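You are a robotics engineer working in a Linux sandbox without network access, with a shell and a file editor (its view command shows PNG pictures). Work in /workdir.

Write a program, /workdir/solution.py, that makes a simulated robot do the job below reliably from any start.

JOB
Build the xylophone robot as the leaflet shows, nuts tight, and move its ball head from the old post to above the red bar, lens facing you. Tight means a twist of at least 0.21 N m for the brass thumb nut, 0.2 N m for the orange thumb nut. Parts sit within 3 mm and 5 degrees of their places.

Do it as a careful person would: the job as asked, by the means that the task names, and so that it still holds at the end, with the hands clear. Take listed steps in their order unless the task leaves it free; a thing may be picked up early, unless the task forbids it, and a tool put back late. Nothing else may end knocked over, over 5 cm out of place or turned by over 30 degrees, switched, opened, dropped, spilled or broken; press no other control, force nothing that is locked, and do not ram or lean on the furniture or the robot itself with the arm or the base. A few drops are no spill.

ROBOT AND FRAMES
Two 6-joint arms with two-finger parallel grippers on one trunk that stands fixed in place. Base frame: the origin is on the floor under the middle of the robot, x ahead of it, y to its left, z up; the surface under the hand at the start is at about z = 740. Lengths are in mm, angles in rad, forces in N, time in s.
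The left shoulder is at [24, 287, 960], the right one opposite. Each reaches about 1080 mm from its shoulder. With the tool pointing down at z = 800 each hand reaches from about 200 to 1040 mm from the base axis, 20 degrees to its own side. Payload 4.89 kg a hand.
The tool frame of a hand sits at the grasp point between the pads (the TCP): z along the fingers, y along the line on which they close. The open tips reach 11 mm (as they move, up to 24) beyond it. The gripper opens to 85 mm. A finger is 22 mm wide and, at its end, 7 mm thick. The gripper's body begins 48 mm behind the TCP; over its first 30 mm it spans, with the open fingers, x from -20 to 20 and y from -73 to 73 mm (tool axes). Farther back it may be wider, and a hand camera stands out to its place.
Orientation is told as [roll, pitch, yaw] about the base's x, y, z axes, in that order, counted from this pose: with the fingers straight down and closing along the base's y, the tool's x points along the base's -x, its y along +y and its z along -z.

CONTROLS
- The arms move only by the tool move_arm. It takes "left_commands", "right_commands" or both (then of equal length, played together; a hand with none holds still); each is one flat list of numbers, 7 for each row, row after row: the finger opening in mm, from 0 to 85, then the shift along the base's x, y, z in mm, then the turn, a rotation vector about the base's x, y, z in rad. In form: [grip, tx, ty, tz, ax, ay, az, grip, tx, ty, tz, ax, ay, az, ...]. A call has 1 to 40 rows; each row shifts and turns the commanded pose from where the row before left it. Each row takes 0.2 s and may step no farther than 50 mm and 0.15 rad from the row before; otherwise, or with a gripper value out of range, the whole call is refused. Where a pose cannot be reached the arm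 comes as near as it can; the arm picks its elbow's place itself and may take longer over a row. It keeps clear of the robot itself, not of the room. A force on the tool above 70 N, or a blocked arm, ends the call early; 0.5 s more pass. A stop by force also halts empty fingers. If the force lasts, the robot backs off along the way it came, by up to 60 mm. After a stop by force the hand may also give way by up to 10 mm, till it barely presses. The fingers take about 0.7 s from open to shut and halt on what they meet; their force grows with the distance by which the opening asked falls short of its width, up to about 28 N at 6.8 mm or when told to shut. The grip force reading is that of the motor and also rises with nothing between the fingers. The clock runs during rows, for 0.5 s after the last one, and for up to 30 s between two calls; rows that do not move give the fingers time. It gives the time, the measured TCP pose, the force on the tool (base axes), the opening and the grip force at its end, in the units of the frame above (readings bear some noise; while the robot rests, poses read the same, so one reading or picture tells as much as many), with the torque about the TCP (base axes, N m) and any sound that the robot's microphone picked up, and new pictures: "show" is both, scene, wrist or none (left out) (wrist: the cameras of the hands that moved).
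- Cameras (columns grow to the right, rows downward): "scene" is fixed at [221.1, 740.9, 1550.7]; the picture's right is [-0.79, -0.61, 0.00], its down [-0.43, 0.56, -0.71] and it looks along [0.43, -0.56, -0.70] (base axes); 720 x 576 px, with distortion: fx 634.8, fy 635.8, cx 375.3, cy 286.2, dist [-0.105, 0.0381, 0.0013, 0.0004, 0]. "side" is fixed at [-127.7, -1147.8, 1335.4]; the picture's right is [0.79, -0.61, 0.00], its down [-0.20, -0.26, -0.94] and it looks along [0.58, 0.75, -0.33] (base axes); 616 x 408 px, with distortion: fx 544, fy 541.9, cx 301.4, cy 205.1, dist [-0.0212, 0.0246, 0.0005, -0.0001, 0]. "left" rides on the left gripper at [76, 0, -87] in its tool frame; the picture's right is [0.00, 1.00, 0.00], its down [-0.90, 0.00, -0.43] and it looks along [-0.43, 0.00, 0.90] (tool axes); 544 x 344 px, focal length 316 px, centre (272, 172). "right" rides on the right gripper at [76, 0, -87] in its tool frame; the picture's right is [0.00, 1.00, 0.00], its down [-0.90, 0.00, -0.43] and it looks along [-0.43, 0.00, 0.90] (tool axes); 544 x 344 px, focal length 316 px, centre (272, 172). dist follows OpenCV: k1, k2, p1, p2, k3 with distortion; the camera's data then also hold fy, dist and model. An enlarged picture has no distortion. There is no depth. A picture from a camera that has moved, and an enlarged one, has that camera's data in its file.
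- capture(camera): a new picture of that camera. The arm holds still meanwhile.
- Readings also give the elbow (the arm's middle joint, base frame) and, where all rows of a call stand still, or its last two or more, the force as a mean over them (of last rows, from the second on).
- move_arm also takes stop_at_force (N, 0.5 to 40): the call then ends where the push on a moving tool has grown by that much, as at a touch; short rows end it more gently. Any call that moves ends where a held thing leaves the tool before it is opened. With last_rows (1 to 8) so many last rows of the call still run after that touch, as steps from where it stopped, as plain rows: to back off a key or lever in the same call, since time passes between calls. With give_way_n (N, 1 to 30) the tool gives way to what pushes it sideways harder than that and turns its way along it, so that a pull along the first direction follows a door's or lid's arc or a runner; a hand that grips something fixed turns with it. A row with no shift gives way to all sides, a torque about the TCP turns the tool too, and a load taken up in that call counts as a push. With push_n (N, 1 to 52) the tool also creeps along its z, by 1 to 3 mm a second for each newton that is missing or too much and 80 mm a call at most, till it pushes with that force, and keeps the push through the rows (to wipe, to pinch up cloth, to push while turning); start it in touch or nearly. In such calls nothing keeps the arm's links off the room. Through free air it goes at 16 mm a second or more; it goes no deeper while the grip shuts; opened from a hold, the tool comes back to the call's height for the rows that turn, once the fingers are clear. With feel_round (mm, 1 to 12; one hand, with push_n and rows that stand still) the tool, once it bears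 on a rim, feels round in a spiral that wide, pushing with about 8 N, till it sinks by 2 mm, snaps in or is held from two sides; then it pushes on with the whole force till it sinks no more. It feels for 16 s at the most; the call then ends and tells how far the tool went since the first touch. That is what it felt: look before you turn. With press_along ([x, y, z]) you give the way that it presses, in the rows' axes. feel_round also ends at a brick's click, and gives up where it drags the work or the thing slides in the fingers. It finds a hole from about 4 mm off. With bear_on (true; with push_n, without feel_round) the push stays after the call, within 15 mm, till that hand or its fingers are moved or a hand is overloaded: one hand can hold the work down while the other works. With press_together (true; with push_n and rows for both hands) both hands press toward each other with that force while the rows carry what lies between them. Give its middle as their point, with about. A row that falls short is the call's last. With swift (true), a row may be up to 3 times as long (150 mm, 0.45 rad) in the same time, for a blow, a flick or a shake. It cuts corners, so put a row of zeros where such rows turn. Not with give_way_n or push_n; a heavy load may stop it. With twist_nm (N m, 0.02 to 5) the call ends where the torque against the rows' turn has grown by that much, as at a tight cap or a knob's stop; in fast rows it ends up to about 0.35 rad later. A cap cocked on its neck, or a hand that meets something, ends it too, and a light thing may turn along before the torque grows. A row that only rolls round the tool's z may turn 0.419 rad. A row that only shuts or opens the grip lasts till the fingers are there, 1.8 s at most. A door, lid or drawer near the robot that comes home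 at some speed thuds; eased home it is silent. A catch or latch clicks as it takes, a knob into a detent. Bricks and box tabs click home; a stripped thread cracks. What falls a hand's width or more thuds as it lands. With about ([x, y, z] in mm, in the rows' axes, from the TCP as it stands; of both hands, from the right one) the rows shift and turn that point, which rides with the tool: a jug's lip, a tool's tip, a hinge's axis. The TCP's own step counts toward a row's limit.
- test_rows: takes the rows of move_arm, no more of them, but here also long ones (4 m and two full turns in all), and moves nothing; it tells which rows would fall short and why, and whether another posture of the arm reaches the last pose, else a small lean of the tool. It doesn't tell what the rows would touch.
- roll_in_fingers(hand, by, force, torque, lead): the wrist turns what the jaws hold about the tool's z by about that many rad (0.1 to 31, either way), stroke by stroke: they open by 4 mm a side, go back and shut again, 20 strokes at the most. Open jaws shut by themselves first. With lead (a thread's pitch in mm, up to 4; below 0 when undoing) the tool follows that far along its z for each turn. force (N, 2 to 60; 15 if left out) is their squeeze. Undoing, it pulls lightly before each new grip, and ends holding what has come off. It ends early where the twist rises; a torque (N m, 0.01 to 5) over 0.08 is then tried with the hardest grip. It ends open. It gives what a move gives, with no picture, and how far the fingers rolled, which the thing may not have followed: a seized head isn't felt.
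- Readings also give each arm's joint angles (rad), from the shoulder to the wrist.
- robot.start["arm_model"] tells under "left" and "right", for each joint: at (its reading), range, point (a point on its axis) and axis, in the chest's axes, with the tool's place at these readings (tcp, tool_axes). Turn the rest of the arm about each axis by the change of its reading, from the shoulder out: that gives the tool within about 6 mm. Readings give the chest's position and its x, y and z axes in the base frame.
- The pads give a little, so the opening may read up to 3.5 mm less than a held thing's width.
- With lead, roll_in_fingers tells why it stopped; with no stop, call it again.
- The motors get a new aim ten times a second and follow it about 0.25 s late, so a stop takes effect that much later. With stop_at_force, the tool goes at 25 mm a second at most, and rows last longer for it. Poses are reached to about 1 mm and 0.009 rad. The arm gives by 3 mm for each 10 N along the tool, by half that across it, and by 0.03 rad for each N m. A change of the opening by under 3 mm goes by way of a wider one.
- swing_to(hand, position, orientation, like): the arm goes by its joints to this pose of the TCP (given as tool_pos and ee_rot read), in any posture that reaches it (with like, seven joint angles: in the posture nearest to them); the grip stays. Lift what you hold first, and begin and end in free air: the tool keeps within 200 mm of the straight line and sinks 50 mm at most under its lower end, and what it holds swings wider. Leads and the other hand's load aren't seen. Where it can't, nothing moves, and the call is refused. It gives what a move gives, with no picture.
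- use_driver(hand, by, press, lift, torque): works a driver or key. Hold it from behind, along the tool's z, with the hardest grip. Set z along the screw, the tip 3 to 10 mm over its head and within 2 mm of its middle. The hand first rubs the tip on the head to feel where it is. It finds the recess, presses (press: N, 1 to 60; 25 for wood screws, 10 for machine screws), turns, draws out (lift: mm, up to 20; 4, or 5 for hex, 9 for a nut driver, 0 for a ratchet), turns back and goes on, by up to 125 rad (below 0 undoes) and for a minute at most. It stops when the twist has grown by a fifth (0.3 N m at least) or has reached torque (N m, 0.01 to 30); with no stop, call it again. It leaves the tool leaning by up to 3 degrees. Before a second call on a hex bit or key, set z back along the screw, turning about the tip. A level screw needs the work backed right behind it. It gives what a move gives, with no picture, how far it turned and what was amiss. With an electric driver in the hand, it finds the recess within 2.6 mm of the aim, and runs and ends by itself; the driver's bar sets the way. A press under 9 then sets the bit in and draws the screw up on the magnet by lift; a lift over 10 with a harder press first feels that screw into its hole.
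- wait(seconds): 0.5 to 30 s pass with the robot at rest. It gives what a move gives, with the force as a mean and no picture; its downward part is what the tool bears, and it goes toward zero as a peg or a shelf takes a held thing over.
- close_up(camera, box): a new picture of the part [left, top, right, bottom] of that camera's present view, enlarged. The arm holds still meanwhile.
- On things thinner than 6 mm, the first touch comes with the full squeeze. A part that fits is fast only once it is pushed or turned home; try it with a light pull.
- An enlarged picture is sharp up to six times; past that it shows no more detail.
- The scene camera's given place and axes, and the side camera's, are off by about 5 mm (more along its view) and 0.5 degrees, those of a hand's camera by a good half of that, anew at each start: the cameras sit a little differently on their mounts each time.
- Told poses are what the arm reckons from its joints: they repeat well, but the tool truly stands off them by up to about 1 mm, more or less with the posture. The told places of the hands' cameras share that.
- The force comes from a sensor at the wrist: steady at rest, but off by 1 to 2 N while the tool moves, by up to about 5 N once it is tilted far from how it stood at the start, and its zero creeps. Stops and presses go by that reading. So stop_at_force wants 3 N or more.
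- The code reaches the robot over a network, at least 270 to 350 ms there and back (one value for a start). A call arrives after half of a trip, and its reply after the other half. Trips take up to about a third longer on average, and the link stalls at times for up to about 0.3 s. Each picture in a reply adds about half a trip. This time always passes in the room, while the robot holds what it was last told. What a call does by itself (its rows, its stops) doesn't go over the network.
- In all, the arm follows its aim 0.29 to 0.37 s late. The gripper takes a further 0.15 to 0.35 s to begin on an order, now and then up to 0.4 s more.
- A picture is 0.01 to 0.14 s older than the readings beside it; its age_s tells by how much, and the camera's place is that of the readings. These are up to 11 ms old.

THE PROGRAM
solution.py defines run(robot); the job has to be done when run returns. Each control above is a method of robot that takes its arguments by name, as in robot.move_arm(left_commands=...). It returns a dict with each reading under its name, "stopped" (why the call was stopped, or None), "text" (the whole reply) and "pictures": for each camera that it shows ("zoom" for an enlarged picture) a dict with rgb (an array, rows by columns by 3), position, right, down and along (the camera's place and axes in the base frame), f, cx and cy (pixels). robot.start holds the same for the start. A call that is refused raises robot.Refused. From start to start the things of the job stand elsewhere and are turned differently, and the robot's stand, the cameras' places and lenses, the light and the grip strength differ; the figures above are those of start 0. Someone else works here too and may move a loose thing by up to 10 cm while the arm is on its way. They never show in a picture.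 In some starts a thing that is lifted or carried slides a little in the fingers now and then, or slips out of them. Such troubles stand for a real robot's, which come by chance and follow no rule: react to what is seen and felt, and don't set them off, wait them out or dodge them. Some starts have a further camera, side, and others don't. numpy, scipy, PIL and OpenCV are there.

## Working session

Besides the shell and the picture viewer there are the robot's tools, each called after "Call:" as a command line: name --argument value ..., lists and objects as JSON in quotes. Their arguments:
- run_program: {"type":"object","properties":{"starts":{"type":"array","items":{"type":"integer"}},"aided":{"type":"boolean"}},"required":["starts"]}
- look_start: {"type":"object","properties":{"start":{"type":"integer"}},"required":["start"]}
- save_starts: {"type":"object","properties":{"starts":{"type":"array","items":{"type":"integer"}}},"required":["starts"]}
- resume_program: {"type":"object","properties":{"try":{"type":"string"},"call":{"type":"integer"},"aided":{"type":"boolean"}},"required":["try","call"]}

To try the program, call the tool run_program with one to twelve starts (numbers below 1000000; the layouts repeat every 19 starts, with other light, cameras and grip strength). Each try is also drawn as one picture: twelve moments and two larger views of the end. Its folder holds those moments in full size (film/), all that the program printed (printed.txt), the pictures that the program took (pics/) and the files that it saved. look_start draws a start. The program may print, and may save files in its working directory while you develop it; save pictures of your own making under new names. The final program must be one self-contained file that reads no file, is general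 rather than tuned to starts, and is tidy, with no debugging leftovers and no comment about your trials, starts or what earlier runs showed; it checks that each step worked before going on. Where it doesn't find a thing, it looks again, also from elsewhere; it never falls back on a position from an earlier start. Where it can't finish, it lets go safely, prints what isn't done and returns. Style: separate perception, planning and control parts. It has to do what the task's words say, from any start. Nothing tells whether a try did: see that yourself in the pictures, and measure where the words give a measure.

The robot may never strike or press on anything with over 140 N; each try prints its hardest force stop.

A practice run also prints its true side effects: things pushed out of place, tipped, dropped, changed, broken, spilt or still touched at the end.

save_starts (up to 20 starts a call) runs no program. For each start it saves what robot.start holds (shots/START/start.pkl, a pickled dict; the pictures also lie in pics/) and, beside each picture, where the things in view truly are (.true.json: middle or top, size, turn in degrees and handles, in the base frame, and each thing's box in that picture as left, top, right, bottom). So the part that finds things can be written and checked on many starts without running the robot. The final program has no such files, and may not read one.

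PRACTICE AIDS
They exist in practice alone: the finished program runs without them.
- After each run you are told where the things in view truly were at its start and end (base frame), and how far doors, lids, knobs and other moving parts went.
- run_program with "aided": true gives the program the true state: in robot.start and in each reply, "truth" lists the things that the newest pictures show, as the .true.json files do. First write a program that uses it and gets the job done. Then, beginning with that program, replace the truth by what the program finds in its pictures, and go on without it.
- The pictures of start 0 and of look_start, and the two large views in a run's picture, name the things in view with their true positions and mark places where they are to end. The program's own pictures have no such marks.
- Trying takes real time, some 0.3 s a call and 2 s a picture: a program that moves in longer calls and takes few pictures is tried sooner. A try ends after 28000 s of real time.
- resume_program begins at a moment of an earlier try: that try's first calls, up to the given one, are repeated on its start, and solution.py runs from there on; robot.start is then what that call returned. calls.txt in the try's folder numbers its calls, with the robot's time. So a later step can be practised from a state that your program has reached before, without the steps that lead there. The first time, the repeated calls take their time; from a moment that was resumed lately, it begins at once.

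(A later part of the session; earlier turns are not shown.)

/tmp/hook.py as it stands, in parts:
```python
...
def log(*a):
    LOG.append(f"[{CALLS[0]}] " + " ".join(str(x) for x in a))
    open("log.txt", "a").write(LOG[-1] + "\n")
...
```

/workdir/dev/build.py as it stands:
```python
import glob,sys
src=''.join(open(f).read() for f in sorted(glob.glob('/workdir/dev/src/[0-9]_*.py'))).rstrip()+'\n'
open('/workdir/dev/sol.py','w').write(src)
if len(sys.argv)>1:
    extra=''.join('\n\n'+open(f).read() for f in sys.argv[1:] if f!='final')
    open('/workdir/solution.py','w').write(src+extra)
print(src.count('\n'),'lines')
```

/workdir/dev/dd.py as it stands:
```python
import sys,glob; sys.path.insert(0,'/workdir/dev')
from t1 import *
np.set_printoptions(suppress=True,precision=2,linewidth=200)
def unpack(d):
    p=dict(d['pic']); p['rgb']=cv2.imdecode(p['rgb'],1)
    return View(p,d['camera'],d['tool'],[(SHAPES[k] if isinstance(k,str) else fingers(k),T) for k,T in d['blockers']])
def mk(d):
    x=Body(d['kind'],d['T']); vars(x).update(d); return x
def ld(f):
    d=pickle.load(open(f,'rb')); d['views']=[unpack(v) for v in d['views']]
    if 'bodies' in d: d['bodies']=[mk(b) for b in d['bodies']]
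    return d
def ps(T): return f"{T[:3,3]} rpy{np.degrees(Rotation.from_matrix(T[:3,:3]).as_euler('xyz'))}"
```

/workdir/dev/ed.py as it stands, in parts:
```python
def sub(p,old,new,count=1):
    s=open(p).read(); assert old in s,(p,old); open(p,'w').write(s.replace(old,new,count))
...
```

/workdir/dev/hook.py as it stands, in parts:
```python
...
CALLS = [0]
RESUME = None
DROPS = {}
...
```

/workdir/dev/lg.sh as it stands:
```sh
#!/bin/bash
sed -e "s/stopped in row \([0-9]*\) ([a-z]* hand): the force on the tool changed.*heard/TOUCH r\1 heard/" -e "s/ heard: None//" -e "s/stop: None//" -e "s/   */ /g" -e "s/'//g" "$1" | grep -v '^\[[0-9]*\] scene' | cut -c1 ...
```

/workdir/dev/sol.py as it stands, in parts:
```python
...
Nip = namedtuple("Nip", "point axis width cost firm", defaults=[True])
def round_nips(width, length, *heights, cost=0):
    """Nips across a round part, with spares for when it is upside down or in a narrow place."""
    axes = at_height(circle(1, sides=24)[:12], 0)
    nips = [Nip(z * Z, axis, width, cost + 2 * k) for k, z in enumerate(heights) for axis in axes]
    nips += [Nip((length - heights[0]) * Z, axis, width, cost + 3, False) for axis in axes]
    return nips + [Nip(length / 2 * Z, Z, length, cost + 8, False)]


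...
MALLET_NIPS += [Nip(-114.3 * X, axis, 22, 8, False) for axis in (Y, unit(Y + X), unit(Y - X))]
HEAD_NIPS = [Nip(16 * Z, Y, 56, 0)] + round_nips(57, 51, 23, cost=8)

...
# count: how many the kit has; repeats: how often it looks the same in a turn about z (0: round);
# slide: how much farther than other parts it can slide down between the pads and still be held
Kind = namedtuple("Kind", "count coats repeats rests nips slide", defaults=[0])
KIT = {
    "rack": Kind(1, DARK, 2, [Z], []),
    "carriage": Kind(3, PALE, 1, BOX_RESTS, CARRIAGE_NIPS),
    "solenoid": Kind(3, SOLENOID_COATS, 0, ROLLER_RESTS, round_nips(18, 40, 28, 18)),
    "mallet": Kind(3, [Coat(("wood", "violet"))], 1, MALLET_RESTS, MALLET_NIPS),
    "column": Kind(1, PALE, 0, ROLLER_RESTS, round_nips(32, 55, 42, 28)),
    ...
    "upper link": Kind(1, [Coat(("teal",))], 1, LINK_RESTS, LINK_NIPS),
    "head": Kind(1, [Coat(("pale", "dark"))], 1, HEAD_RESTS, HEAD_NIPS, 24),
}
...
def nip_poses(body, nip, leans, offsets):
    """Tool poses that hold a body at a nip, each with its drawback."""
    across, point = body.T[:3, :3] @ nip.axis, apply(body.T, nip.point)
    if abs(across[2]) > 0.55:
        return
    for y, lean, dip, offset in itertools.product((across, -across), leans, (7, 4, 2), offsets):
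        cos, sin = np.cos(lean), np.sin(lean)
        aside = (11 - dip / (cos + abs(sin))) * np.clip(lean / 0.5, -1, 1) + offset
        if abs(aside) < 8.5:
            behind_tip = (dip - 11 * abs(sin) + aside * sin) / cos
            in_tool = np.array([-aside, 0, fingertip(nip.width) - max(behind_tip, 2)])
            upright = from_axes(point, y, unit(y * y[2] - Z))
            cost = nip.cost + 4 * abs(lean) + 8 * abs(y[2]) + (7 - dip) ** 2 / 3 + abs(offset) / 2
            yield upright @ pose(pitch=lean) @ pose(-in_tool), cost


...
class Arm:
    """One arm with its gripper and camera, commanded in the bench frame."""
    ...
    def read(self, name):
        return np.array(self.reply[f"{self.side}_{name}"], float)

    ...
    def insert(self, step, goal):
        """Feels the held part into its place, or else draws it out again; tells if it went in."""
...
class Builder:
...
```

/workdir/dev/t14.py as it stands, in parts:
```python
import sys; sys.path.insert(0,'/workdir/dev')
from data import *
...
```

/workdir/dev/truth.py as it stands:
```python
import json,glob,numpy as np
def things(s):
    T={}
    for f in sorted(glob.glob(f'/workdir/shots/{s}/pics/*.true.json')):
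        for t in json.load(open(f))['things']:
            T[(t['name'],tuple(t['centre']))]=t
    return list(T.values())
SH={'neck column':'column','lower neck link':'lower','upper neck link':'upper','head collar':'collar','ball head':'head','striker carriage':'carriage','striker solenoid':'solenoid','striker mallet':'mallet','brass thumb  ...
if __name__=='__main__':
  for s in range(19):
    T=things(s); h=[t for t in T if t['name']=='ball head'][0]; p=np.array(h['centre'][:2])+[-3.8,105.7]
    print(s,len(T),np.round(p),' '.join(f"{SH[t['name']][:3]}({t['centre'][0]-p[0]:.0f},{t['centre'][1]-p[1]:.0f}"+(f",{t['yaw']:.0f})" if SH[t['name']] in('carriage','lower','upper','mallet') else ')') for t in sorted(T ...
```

```bash
cd /workdir; cat dev/src/4_search.py | sed -n 95,302p
```

```text
def guesses(views, kind, rest, spots, ground):
    """Where each view suggests a part that rests in this way, on the ground if one is given."""
    shape, poses = SHAPES[kind], headings_of(kind, rest)
    middles = spots + apply(poses[0], shape.middle) + (ground.under(spots) * Z if ground else 0)
    hollow = max(0, shape.distance(shape.middle[None])[0]) + (15 if ground else 9)
    near = np.array([view.shows(middles + 10 * Z) & (view.way_to_paint(kind, middles) < hollow)
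                     for view in views])
    spots, near = spots[near.any(0)], near[:, near.any(0)]
    settled = [ground.settle(shape, T, spots) if ground else (spots, np.ones(len(spots), bool))
               for T in poses]
    places, stable = (np.array(column) for column in zip(*settled))
    return [guess for view, mask in zip(views, near)
            for guess in candidates(view, kind, poses, places[:, mask], stable[:, mask])]


def merit(body, views, coarseness=1):
    """How sure it is that the body is there, from the two views that tell most for it."""
    here, votes = np.zeros((1, 3)), [0.0] * (not views)
    for view in views:
        edges = view.scores(body.shape, body.T, here, coarseness)[0]
        colour = view.colour_shares(body.kind, body.T, here)[0]
        votes.append(max(edges * min(1, colour / 0.55), 2 * edges - 1))
    return float(np.mean(sorted(votes)[-2:]))


def overlap(first, second):
    if norm(first.middle - second.middle) > first.shape.radius + second.shape.radius:
        return False
    return any(a.shape.distance(apply(inv(a.T) @ b.T, b.shape.core)).min() < -1
               for a, b in ((first, second), (second, first)))


def likeliest_twin(kind, T, views):
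    """Of the poses in which a part's bulk fills the same room, the one that explains most edges."""
    def evidence(twin):
        fit = refine(shape, twin, views, [0.2] * 3 + [0] * 3, reaches=[0.8])
        return fit.seen * (fit.support - 0.5) + 5 * (twin is T)

    if kind != "carriage" and not kind.endswith(("nut", "link")):
        return T
    shape = SHAPES[kind]
    bulk = pose(shape.solids[0].points.mean(0))
    twins = [T @ bulk @ nudge(np.r_[0, 0, 0, PI * axis]) @ inv(bulk) for axis in (X, Y, Z)]
    twins = [twin for twin in twins if abs(lowest(shape, twin) - lowest(shape, T)) < 1.5]
    return max([T] + twins, key=evidence) if twins else T


def fit_at_rest(body, T, views, reaches):
    fit = refine(body.shape, T, views, ASKEW if body.askew else ON_TABLE, None, reaches)
    T = likeliest_twin(body.kind, fit.T, views)
    if body.kind == "mallet":
        across = unit(np.cross(Z, T[:3, 0]))
        T = from_axes(T[:3, 3], across, np.cross(T[:3, 0], across))
    return fit._replace(T=T)


def seeing(views, body):
    core = apply(body.T, body.shape.core)
    return [view for view in views if view.shows(core + 10 * Z).mean() > 0.7]


def detect(views, rests, spots, known, ground=None):
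    """The things that the views show on the spots, the surest first, none within a known one.

    rests lists the ways in which they may lie, as pairs of a kind and a pose. Without a ground
    they lie on the table.
    """
    for body in [] if ground else known:
        near = norm(spots - body.middle, axis=1) < body.shape.radius
        near[near] = body.shape.distance(apply(inv(body.T), spots[near] + 4 * Z)) < 3
        spots = spots[~near]
    found = []
    for kind in dict(rests):
        bodies, scores, tried = [], [], []
        for rest in (rest for other, rest in rests if other == kind):
            for score, T in guesses(views, kind, rest, spots, ground):
                askew = bool(ground) and (lowest(SHAPES[kind], T) > 1 or not lies_flat(kind, T))
                bodies.append(Body(kind, T, askew=askew))
                scores.append(merit(bodies[-1], seeing(views, bodies[-1]), 3) if ground else score)
        for body in (bodies[k] for k in np.argsort(scores)[::-1]):
            core = apply(body.T, body.shape.core)
            if len(tried) > (40 if ground else 6 * KIT[kind].count + 4):
                break
            if (any(norm(core - other, axis=1).mean() < (4 if ground else 8) for other in tried)
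                    or any(overlap(body, other) for other in known)):
                continue
            tried.append(core)
            witnesses = seeing(views, body)
            if witnesses:
                body.T, support, _ = fit_at_rest(body, body.T, witnesses, (3, 2, 1))
                body.sureness = (merit(body, witnesses) + support) / 2 - 0.05 * body.askew
                found += [body] if lowest(body.shape, body.T) > -3 else []
    return winners(found)


def winners(bodies):
    """The bodies that no surer one is in the way of, the surest first."""
    kept = []
    for body in sorted(bodies, key=lambda body: -body.sureness):
        if body.sureness > 0.2 and not any(overlap(body, other) for other in kept):
            kept.append(body)
    return kept


def find_fallen(scene, rests, views, spots):
    """The parts that seem to rest on the spots in one of these ways, on the table or on things."""
    things = [(TRIM, np.eye(4))] + [(body.shape, body.T) for body in scene.bodies]
    return detect([view.overlook(things) for view in views], rests, spots, scene.bodies,
                  Ground(scene.bodies))


def find_leaflet(views):
    shape = SHAPES["leaflet"]
    places = grid((80, 140), span(120, 60) + 60, span(0.25, 0.02))
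    poses = [pose((x, y, 0), yaw) for x, y, yaw in places]
    T = best_of(shape, views, poses, grid(span(32, 4), span(32, 4), [0]), 5)
    return refine(shape, T, views, (6, 6, 0, 0, 0, 0.03), reaches=(6, 4, 2))


def follow(body, views, distance=6, angle=0.1):
    """Fits a resting body anew, which may have slid or turned by this much."""
    is_round = not KIT[body.kind].repeats and abs(body.T[2, 2]) > 0.999
    angles = [0] if is_round else span(angle, 1.5 / body.shape.radius)
    shifts = grid(span(distance, 1.5), span(distance, 1.5), [0])
    T = best_of(body.shape, views, turned(body.shape, body.T, Z, angles), shifts, 1.5)
    return fit_at_rest(body, T, views, (2, 1.2, 0.7, 0.5))


def fit_heading(kind, fit, views):
    """Searches for the ball head's turn on its own, as nothing but the lens tells it."""
    if kind != "head":
        return fit
    poses = [fit.T @ pose(yaw=yaw) for yaw in span(0.5, 0.02)]
    T = best_of(SHAPES[kind], views, poses, np.zeros((1, 3)), 0.5)
    found = refine(SHAPES[kind], T, views, (0.2, 0.2, 0.2, 0, 0, 0.05), T, (0.7, 0.5))
    return found if found.support > fit.support + 0.02 else fit


def fit_in_hand(load, view, opening):
    """Fits a held part, which may have slid between the pads; the pose is in the tool's frame."""
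    shape, T = load.shape, view.tool @ load.T
    pads = view.tool @ pose((0, 0, fingertip(opening) - 7))
    between_pads = apply(pads, grid(span(10, 2), [0], np.arange(-29, 7.0)))
    poses = [pads @ pose(pitch=a) @ inv(pads) @ T for a in span(0.45, 1.5 / shape.radius)]
    slides = np.arange(-15, 16 + KIT[load.kind].slide, 1.5)
    shifts = grid(span(12, 1.5), [0], slides) @ pads[:3, :3].T
    slack = (1.5, 0.5, 1.5, 0.008, 0.04, 0.008)
    aside = best_of(shape, [view], [T], np.outer(span(3, 0.5), pads[:3, 1]), 0.5)
    fit, *others = (refine(shape, guess, [view], slack, pads)
                    for guess in (T, aside, best_of(shape, [view], poses, shifts, 1.5)))
    for other in others:
        if (other.support > fit.support + 0.08
                and shape.distance(apply(inv(other.T), between_pads)).min() < 0):
            fit = other
    fit = fit_heading(load.kind, fit, [view])
    return fit._replace(T=inv(view.tool) @ fit.T)


def fit_in_place(kind, goal, way, views):
    """Fits a part that is on its seat; a link's sag is left out of the pose that it gives."""
    shape, is_round, sagging = SHAPES[kind], not KIT[kind].repeats, kind.endswith("link")
    edge = pose(18 * X * sagging)
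    poses = [goal @ edge @ pose(pitch=sag) @ inv(edge) for sag in np.arange(1 + 10 * sagging) / 60]
    T = best_of(shape, views, poses, np.arange(-2.0, 20)[:, None] * -way, 1)
    turns = (0, 0, 0) if is_round else (0.005, 0.005 + 0.03 * sagging, 0.03)
    fit = fit_heading(kind, refine(shape, T, views, (*(0.5 + abs(way)), *turns), T @ edge), views)
    level = pose(yaw=turn_between(goal, fit.T)[2]) @ shifted(goal, -goal[:3, 3])
    return fit._replace(T=shifted(level, (fit.T @ edge)[:3, 3]) @ inv(edge))


def fit_within_play(body, view):
    """Fits a built part anew, which may have shifted or turned a little on its seat."""
    poses = [body.T @ pose(yaw=yaw) for yaw in span(0.1, 0.01)]
    same, turned_on = (
        refine(body.shape, T, [view], (0.3, 0.3, 0, 0, 0, 0.015), T, (3, 2, 1.2, 0.7, 0.5))
        for T in (body.T, best_of(body.shape, [view], poses, np.zeros((1, 3)), 1)))
    return turned_on if turned_on.support > same.support + 0.1 else same


def spots_around(place, radius):
    spots = table_points(3)
    return spots[norm((spots - place)[:, :2], axis=1) < radius]


def review(scene, views, spots):
    """Brings the scene up to date with what the views show on these spots of the table."""
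    doubtful = []
    for body in scene.loose():
        witnesses = seeing(views, body)
        if witnesses and norm((spots - body.middle)[:, :2], axis=1).min() < 10:
            body.T, support, _ = follow(body, witnesses)
            body.sureness = max(merit(body, witnesses), support - 0.25)
            if body.sureness < 0.6:
                scene.bodies.remove(body)
                doubtful += [body] if body.sureness > 0.35 else []
    found = detect(views, AS_LAID_OUT, spots, scene.bodies)
    for body, twin in itertools.product(doubtful, found):
        if (twin.kind == body.kind and twin.sureness > body.sureness and not body.askew
                and norm(twin.middle - body.middle) < 3):
            body.T, body.sureness = twin.T, twin.sureness
    for body in winners(doubtful + found):
        rivals = [other for other in scene.bodies if other.kind == body.kind
                  and other.sureness > body.sureness - 0.15]
        least = 0 if body in doubtful else 0.5
        if body.sureness > (least if len(rivals) < KIT[body.kind].count else 0.68):
            scene.bodies.append(body)
```

```bash
cd /workdir; cp -r dev/src dev/src_v10; cat dev/ed.py; cat dev/t8.py; cat dev/t14.py; cat > /tmp/e5.py <<'EOF'
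import sys; sys.path.insert(0, '/workdir/dev')
from ed import *
sub(C, "HEAD_NIPS = [Nip(16 * Z, Y, 56, 0)] + round_nips(57, 51, 23, cost=8)", "HEAD_NIPS = [Nip(23 * Z, Y, 56, 0)] + round_nips(57, 51, 23, cost=8)")
sub(C, '''# slide: how much farther than other parts it can slide down between the pads and still be held
Kind = namedtuple("Kind", "count coats repeats rests nips slide", defaults=[0])''',
'''# dip: how far the fingertips should reach below a nip; slide: how much farther than other parts
# it can slide down between the pads and still be held
Kind = namedtuple("Kind", "count coats repeats rests nips dip slide", defaults=[7, 0])''')
sub(C, "HEAD_RESTS, HEAD_NIPS, 24),", "HEAD_RESTS, HEAD_NIPS, dip=20, slide=24),")
sub(L, '''    for y, lean, dip, offset in itertools.product((across, -across), leans, (7, 4, 2), offsets):
        cos, sin = np.cos(lean), np.sin(lean)
''', '''    for y, lean, short, offset in itertools.product((across, -across), leans, (0, 3, 5), offsets):
        cos, sin, dip = np.cos(lean), np.sin(lean), KIT[body.kind].dip * (7 - short) / 7
''')
sub(L, "(7 - dip) ** 2 / 3", "short**2 / 3")
EOF
python3 /tmp/e5.py; python3 dev/build.py; ls runs/055_start1053/d_*plan*
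```

```text
def sub(p,old,new,count=1):
    s=open(p).read(); assert old in s,(p,old); open(p,'w').write(s.replace(old,new,count))
def between(p,a,b,new):
    s=open(p).read(); i=s.index(a); j=s.index(b,i) if b else len(s); open(p,'w').write(s[:i]+new+s[j:])
G,C,P,S,L,K,J=['/workdir/dev/src/'+n+'.py' for n in '1_geometry 2_catalogue 3_perception 4_search 5_planning 6_control 7_job'.split()]
import sys; sys.path.insert(0,'/workdir/dev')
from dd import *
class FA:
    def __init__(s,side,F,tool,sc):
        s.side=side; s.reach=Reach(side,apply(inv(F),np.array([60,420 if side=='left' else -420,960.])),sc,[]); s.tool=tool
def load(f):
    d=ld(f); sc=Scene(); sc.bodies=d['bodies']; arms=[FA(*a,sc) for a in d['arms']]
    return sc,arms,[s for s in STEPS if s.name==d['step']][0],d['goal']
if __name__=='__main__':
  for f in [g for a in sys.argv[1:] for g in sorted(glob.glob(a))]:
    sc,arms,st,goal=load(f); t=time.time(); p=plan_step(sc,arms,st,goal)
    print(f[5:],st.name,[(ps(b.T),b.askew) for b in sc.loose(st.kind)],'->',None if p is None else f"{p.arm.side} final {p.is_final} cost {p.cost:.1f} w {p.grasp.width} lean {lean_of(p.grasp.tool):.2f} at {(inv(p.body.T)@p.grasp.tool)[:3,3]} goal {ps(p.goal)}",f'{time.time()-t:.0f}s',flush=True)
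import sys; sys.path.insert(0,'/workdir/dev')
from data import *
from truth import things
class FA:
    def __init__(s,side,F,sc):
        s.side=side; s.reach=Reach(side,apply(inv(F),np.array([60,421 if side=='left' else -421,960.])),sc,[]); s.tool=inv(F)@tool_pose((430,620*s.reach.sign,1120))
LEAF={0:(118,64,0),3:(120,51,.01),4:(99,82,.02),5:(121,28,0),6:(107,85,-.02),9:(118,65,0),11:(123,85,.01),14:(109,86,-.06),15:(90,-56,.1),17:(106,52,-.07)}
for arg in sys.argv[1:]:
    s,*post=map(int,arg.split(','))
    h=[t for t in things(s) if t['name']=='ball head'][0]; F=pose(np.r_[np.array(h['centre'][:2])+[-3.9,105.6],740])
    if post: F=pose((*post,740))
    sc=Scene(); L=LEAF.get(s,(120,70,0)); sc.bodies+=true_bodies(s)+[Body('head',HEAD_AT_START),Body('leaflet',pose((L[0],L[1],0),L[2]),True)]
    arms=[FA('left',F,sc),FA('right',F,sc)]; built={'xylophone':sc.bodies[0]}; txt=[]; t0=time.time()
    for st in STEPS:
        for k in range(4):
            p=plan_step(sc,arms,st,st.place)
            if p is None:
                txt.append(st.name+' NOPLAN'+str([np.round(apply(F,b.middle)[:2]) for b in sc.loose(st.kind)])); break
            held=inv(p.grasp.tool)@p.body.T; sc.bodies.remove(p.body)
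            skin=np.r_[hand_skin(int(p.grasp.width)),apply(held,SHAPES[st.kind].skin(4))]
            end=shifted(p.goal@inv(held),-(st.entry+14)*st.way if p.is_final else 20*Z)
            r=plan_route(sc,p.arm.reach,skin,backed_off(shifted(p.grasp.tool,20*Z),25),end,4)
            r0=plan_route(sc,p.arm.reach,hand_skin(p.grasp.opening),p.arm.tool,backed_off(p.grasp.tool,HOVER),4)
            p.arm.tool=backed_off(p.goal@inv(held),HOVER)
            b=Body(st.kind,p.goal,p.is_final); b.moved=True; sc.bodies.append(b)
            if r is None or r0 is None or not p.is_final or p.grasp.cost>9: txt.append(f"{st.name}:{p.arm.side[0]} c{p.grasp.cost:.0f} l{lean_of(p.grasp.tool):.1f}"+('' if p.is_final else f' RE{np.round(p.goal[:2,3])}')+(' NOROUTE' if r is None else '')+(' NOROUTE0' if r0 is None else ''))
            if p.is_final: built[st.name]=b; break
        else: txt.append('ENDLESS')
        if st.name not in built:
            b=sc.loose(st.kind)[0]; b.T,b.fixed=st.place,True
    print(arg,F[:2,3].round(),f'{time.time()-t0:.0f}s',' | '.join(txt),flush=True)
2100 lines
runs/055_start1053/d_0360_plan.pkl
runs/055_start1053/d_0362_plan.pkl
runs/055_start1053/d_0379_plan.pkl
runs/055_start1053/d_0381_plan.pkl
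runs/055_start1053/d_0399_plan.pkl
runs/055_start1053/d_0401_plan.pkl
runs/055_start1053/d_0411_plan.pkl
runs/055_start1053/d_0413_plan.pkl
runs/055_start1053/d_0443_plan.pkl
runs/055_start1053/d_0445_plan.pkl
runs/055_start1053/d_0455_plan.pkl
runs/055_start1053/d_0457_plan.pkl
```

```bash
cd /workdir; (timeout 200 python3 dev/t8.py runs/055_start1053/d_0{381,401,413,445,457}_plan.pkl runs/052_start1053/d_0370_plan.pkl 2>&1 | cut -c1-330) & (timeout 200 python3 dev/t14.py 0 3 15 2>&1 | cut -c1-300); wait
```

```text
0 [ 736. -115.] 21s carriage 3:l c5 l0.9 RE[-260.  360.]
3 [ 736. -115.] 21s 
15 [786.  85.] 28s brass nut:r c2 l0.0 RE[-200. -270.]
055_start1053/d_0381_plan.pkl head [('[   5.58 -106.3    66.32] rpy[-0.14 -0.1  92.82]', np.True_)] -> right final False cost 9.8 w 56 lean 0.00 at [-0.   -0.   22.84] goal [ -19.12 -239.12    0.  ] rpy[   0.    0. -135.] 6s
<sys>:0: UserWarning: Gimbal lock detected. Setting third angle to zero since it is not possible to uniquely determine all angles.
055_start1053/d_0401_plan.pkl head [('[  17.24 -256.45   47.09] rpy[ 179.4    26.53 -164.55]', True)] -> right final False cost 43.1 w 56 lean 0.30 at [-4.4  -0.   22.73] goal [  -2.33 -222.33   30.5 ] rpy[135.  90.   0.] 5s
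055_start1053/d_0413_plan.pkl head [('[ -38.64 -287.17   30.5 ] rpy[-44.8  90.    0. ]', False)] -> right final False cost 14.3 w 56 lean 0.75 at [-2.02  0.   29.18] goal [ -21.25 -270.      0.  ] rpy[0. 0. 0.] 3s
055_start1053/d_0445_plan.pkl head [('[-131.33  -82.84   62.98] rpy[100.4   36.47 124.35]', np.True_)] -> right final False cost 96.9 w 57 lean 0.59 at [-9.04  5.22 18.41] goal [-134.99 -240.     30.5 ] rpy[-0. 90.  0.] 53s
055_start1053/d_0457_plan.pkl head [('[-135.01 -234.87   30.5 ] rpy[ 2.85 90.    0.  ]', False)] -> right final False cost 13.9 w 56 lean 0.75 at [-2.02  0.   29.18] goal [-110.88 -239.12    0.  ] rpy[  0.   0. -45.] 4s
052_start1053/d_0370_plan.pkl head [('[-264.89   54.45   47.6 ] rpy[-179.56   27.35   42.98]', True)] -> right final False cost 39.3 w 56 lean 0.01 at [ 0.07  0.   23.14] goal [-272.33   42.33   30.5 ] rpy[-135.   90.    0.] 4s
```

```bash
cd /workdir; cp dev/hook.py /tmp/hook.py; sed -i "s#^RESUME = None#RESUME = '/workdir/runs/052_start1053/ck_340.pkl'#" /tmp/hook.py; cat >> /tmp/hook.py <<'EOF'
def _abort(b, *a):
    raise RuntimeError("search reached")
Builder.search = _abort
_play = Arm.play
def play(a, poses, **o):
    try:
        return _play(a, poses, **o)
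    finally:
        log("      play", len(poses), "w", a.read("gripper_width"), "gf", a.read("grip_force"), "F", a.read("contact_force"), "z", a.read("tool_pos"))
Arm.play = play
EOF
python3 dev/build.py /tmp/hook.py; python3 -c "import solution"
```

```text
2100 lines
```

Call:
resume_program --try "052_start1053" --call 340

```text
start 1053: the program ran to its end; ended at 1155 s after 20 calls; force stops 0; side effects: none; picture: runs/056_start1053/film.png
truly, at the start (base frame, mm): neck column middle [582.0, -221.0, 767.0], turned 166.0 degrees; lower neck link middle [886.0, -543.0, 758.0], turned -33.0 degrees; upper neck link middle [715.0, -449.0, 758.0], turned -176.0 degrees; head collar middle [665.0, -390.0, 746.0], turned -76.0 degrees; ball head middle [790.0, -271.0, 832.0], turned 180.0 degrees; striker carriage middle [742.0, 341.0, 755.0], turned 4.0 degrees; striker solenoid middle [505.0, 72.0, 760.0], turned -49.0 degrees; striker mallet middle [677.0, 135.0, 757.0], turned -93.0 degrees; striker carriage middle [872.0, 391.0, 755.0], turned 17.0 degrees; striker solenoid middle [797.0, 386.0, 760.0], turned -23.0 degrees; striker mallet middle [680.0, 197.0, 757.0], turned -93.0 degrees; striker carriage middle [902.0, 196.0, 755.0], turned 81.0 degrees; striker solenoid middle [594.0, 308.0, 760.0], turned -64.0 degrees; striker mallet middle [683.0, 259.0, 757.0], turned -93.0 degrees; brass thumb nut middle [640.0, -548.0, 747.0], turned -93.0 degrees; orange thumb nut middle [457.0, -214.0, 747.0], turned 114.0 degrees
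truly, at the end (base frame, mm): neck column middle [786.0, -166.0, 807.0], turned 166.0 degrees; lower neck link middle [755.0, -196.0, 853.0], turned -136.0 degrees; upper neck link middle [696.0, -194.0, 865.0], turned 133.0 degrees; head collar middle [667.0, -164.0, 865.0], turned -30.0 degrees; ball head middle [665.0, -164.0, 897.0], turned -90.0 degrees; striker carriage middle [789.0, -67.0, 795.0], turned -90.0 degrees; striker solenoid middle [805.0, -67.0, 815.0], turned -32.0 degrees; striker mallet middle [726.0, -67.0, 801.0], turned -90.0 degrees; striker carriage middle [789.0, -1.0, 795.0], turned -90.0 degrees; striker solenoid middle [805.0, 65.0, 815.0], turned -23.0 degrees; striker mallet middle [726.0, 65.0, 801.0], turned -90.0 degrees; striker carriage middle [789.0, 65.0, 795.0], turned -90.0 degrees; striker solenoid middle [805.0, -1.0, 815.0], turned -79.0 degrees; striker mallet middle [726.0, -1.0, 801.0], turned -90.0 degrees; brass thumb nut middle [786.0, -166.0, 854.0], turned -163.0 degrees; orange thumb nut middle [725.0, -225.0, 866.0], turned 129.0 degrees
the xylophone robot is built
```

```bash
cd /workdir; dev/lg.sh runs/056_start1053/log.txt 220
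```

```text
[340] STEP head cpu 0 t 1111.9
[341] play 13 w 69.9 gf 0.0 F [-0.9 -0.4 -0.2] z [ 789.2 -272.5 893.8]
[342] take right head [ 4.5 -106.53 66. ] rpy[ 0. 0. 90.3] sure 0.84 cost 2.6 w 56 open 70 lean 0.00
[343] play 1 w 69.9 gf 0.0 F [-1. 0.3 0.1] z [ 789.9 -273.5 886.8]
[344] move_arm right {stop_at_force: 5} t 1124.3 pos [790.0, -273.4, 827.5] F [-1.6, 0.1, 0.2] w 69.9 
[344] play 12 w 69.9 gf 0.0 F [-1.6 0.1 0.2] z [ 790. -273.4 827.5]
[345] play 3 w 55.6 gf 20.8 F [-1.5 0.5 0.5] z [ 790.1 -273.4 827.7]
[346] play 5 w 55.6 gf 21.0 F [-0.7 -0.5 -1.1] z [ 790. -273.6 872.7]
[346] held [-0.13 -0. 21.95] rpy[-179.89 -0.23 0.22] w 55.6
[347] play 18 w 55.6 gf 20.5 F [-0.9 -0.4 -0.1] z [ 666. -163.9 942.2]
[348] remeasure upper link [ 0.7 -0.38 -0. ] rpy[ 0. 0. -2.05]
[349] fit_in_hand head sup 0.94 seen 420 d [ 0.13 -0.52 0.34] [0.13 0.36 0.18]
[349] insert goal [-118.04 2.87 130.1 ] rpy[ 0. 0. 180.] base [ 666.26 -163.87 869.44]
[350] play 4 w 55.6 gf 21.1 F [-0.9 -0.3 -0.2] z [ 667.4 -163.8 908.9]
[351] move_arm right {stop_at_force: 4} t 1139.5 pos [667.4, -163.7, 892.6] F [-0.7, -0.1, 1.3] w 55.6 stop: TOUCH r5
[351] play 5 w 55.6 gf 20.7 F [-0.7 -0.1 1.3] z [ 667.4 -163.7 892.6]
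[352] move_arm right {push_n: 9, give_way_n: 1.5} t 1142.1 pos [667.3, -163.8, 892.5] F [-1.1, -0.7, 7.5] w 55.6 
[352] play 8 w 55.6 gf 21.6 F [-1.1 -0.7 7.5] z [ 667.3 -163.8 892.5]
[353] play 1 w 55.6 gf 20.7 F [1.2 1. 2.8] z [ 667. -164. 892.6]
[354] fit_in_hand head sup 0.95 seen 421 d [ 0.07 -0.11 0.09] [0.15 0.16 0.1 ]
[354] inserted True off [0.16 0.24 0.83] rpy[ 0.11 -0.29 -0.09] F [1.2 1. 2.8]
[355] play 1 w 55.6 gf 20.6 F [1.6 1.7 3.1] z [ 667. -164.2 892.6]
[356] play 3 w 64.0 gf 0.0 F [-1. 0.3 0.2] z [ 667. -164.2 892.6]
[357] play 6 w 64.0 gf 0.1 F [-1.1 -0.2 0.4] z [ 666.8 -164.8 956.2]
[359] fit_in_place head sup 0.98 seen 544 d [0.44 0.4 1.01] rpy[ 0. 0. -0.11]
[360] play 13 w 64.0 gf 0.1 F [-0.2 0.2 0. ] z [ 430. -620.8 1120. ]
[360] PRINT the xylophone robot is built
[360] END cpu 5
```

```bash
cd /workdir; cp -r dev/src dev/src_v11; python3 dev/build.py final; python3 -c "import solution"; awk 'length>100 {print FILENAME": "FNR}' solution.py; wc -l solution.py; grep -n "open(\|pickle\|truth\|/workdir\|TODO\|debug" solution.py; sed -n 1,40p solution.py; md5sum solution.py
```

```text
2100 lines
2100 solution.py
"""Builds the xylophone robot of the leaflet and moves its ball head over the red bar.

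Perception fits edge models of the parts to the hand cameras' pictures, planning picks grasps
and paths that are in reach and clear of everything seen, and control carries them out by feel.
Places are given in the bench frame: its origin is on the table under the xylophone's square
post, x points from the bars toward the beam, z up. Lengths are in mm, angles in rad.
"""
import contextlib
import functools
import itertools
from collections import namedtuple

import cv2
import numpy as np
from numpy.linalg import inv, norm
from scipy.optimize import least_squares
from scipy.spatial import ConvexHull
from scipy.spatial.transform import Rotation

# ======================================================================================
# Geometry
# ======================================================================================

X, Y, Z = np.eye(3)
PI = np.pi


def pose(place=(0, 0, 0), yaw=0.0, pitch=0.0, roll=0.0):
    T = np.eye(4)
    T[:3, :3] = Rotation.from_euler("xyz", (roll, pitch, yaw)).as_matrix()
    T[:3, 3] = place
    return T


def nudge(six):
    """The pose made of a shift and a rotation vector."""
    T = np.eye(4)
    T[:3, :3] = Rotation.from_rotvec(six[3:]).as_matrix()
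    T[:3, 3] = six[:3]
    return T
d360b36465334df38407e342721da3e1  solution.py
```

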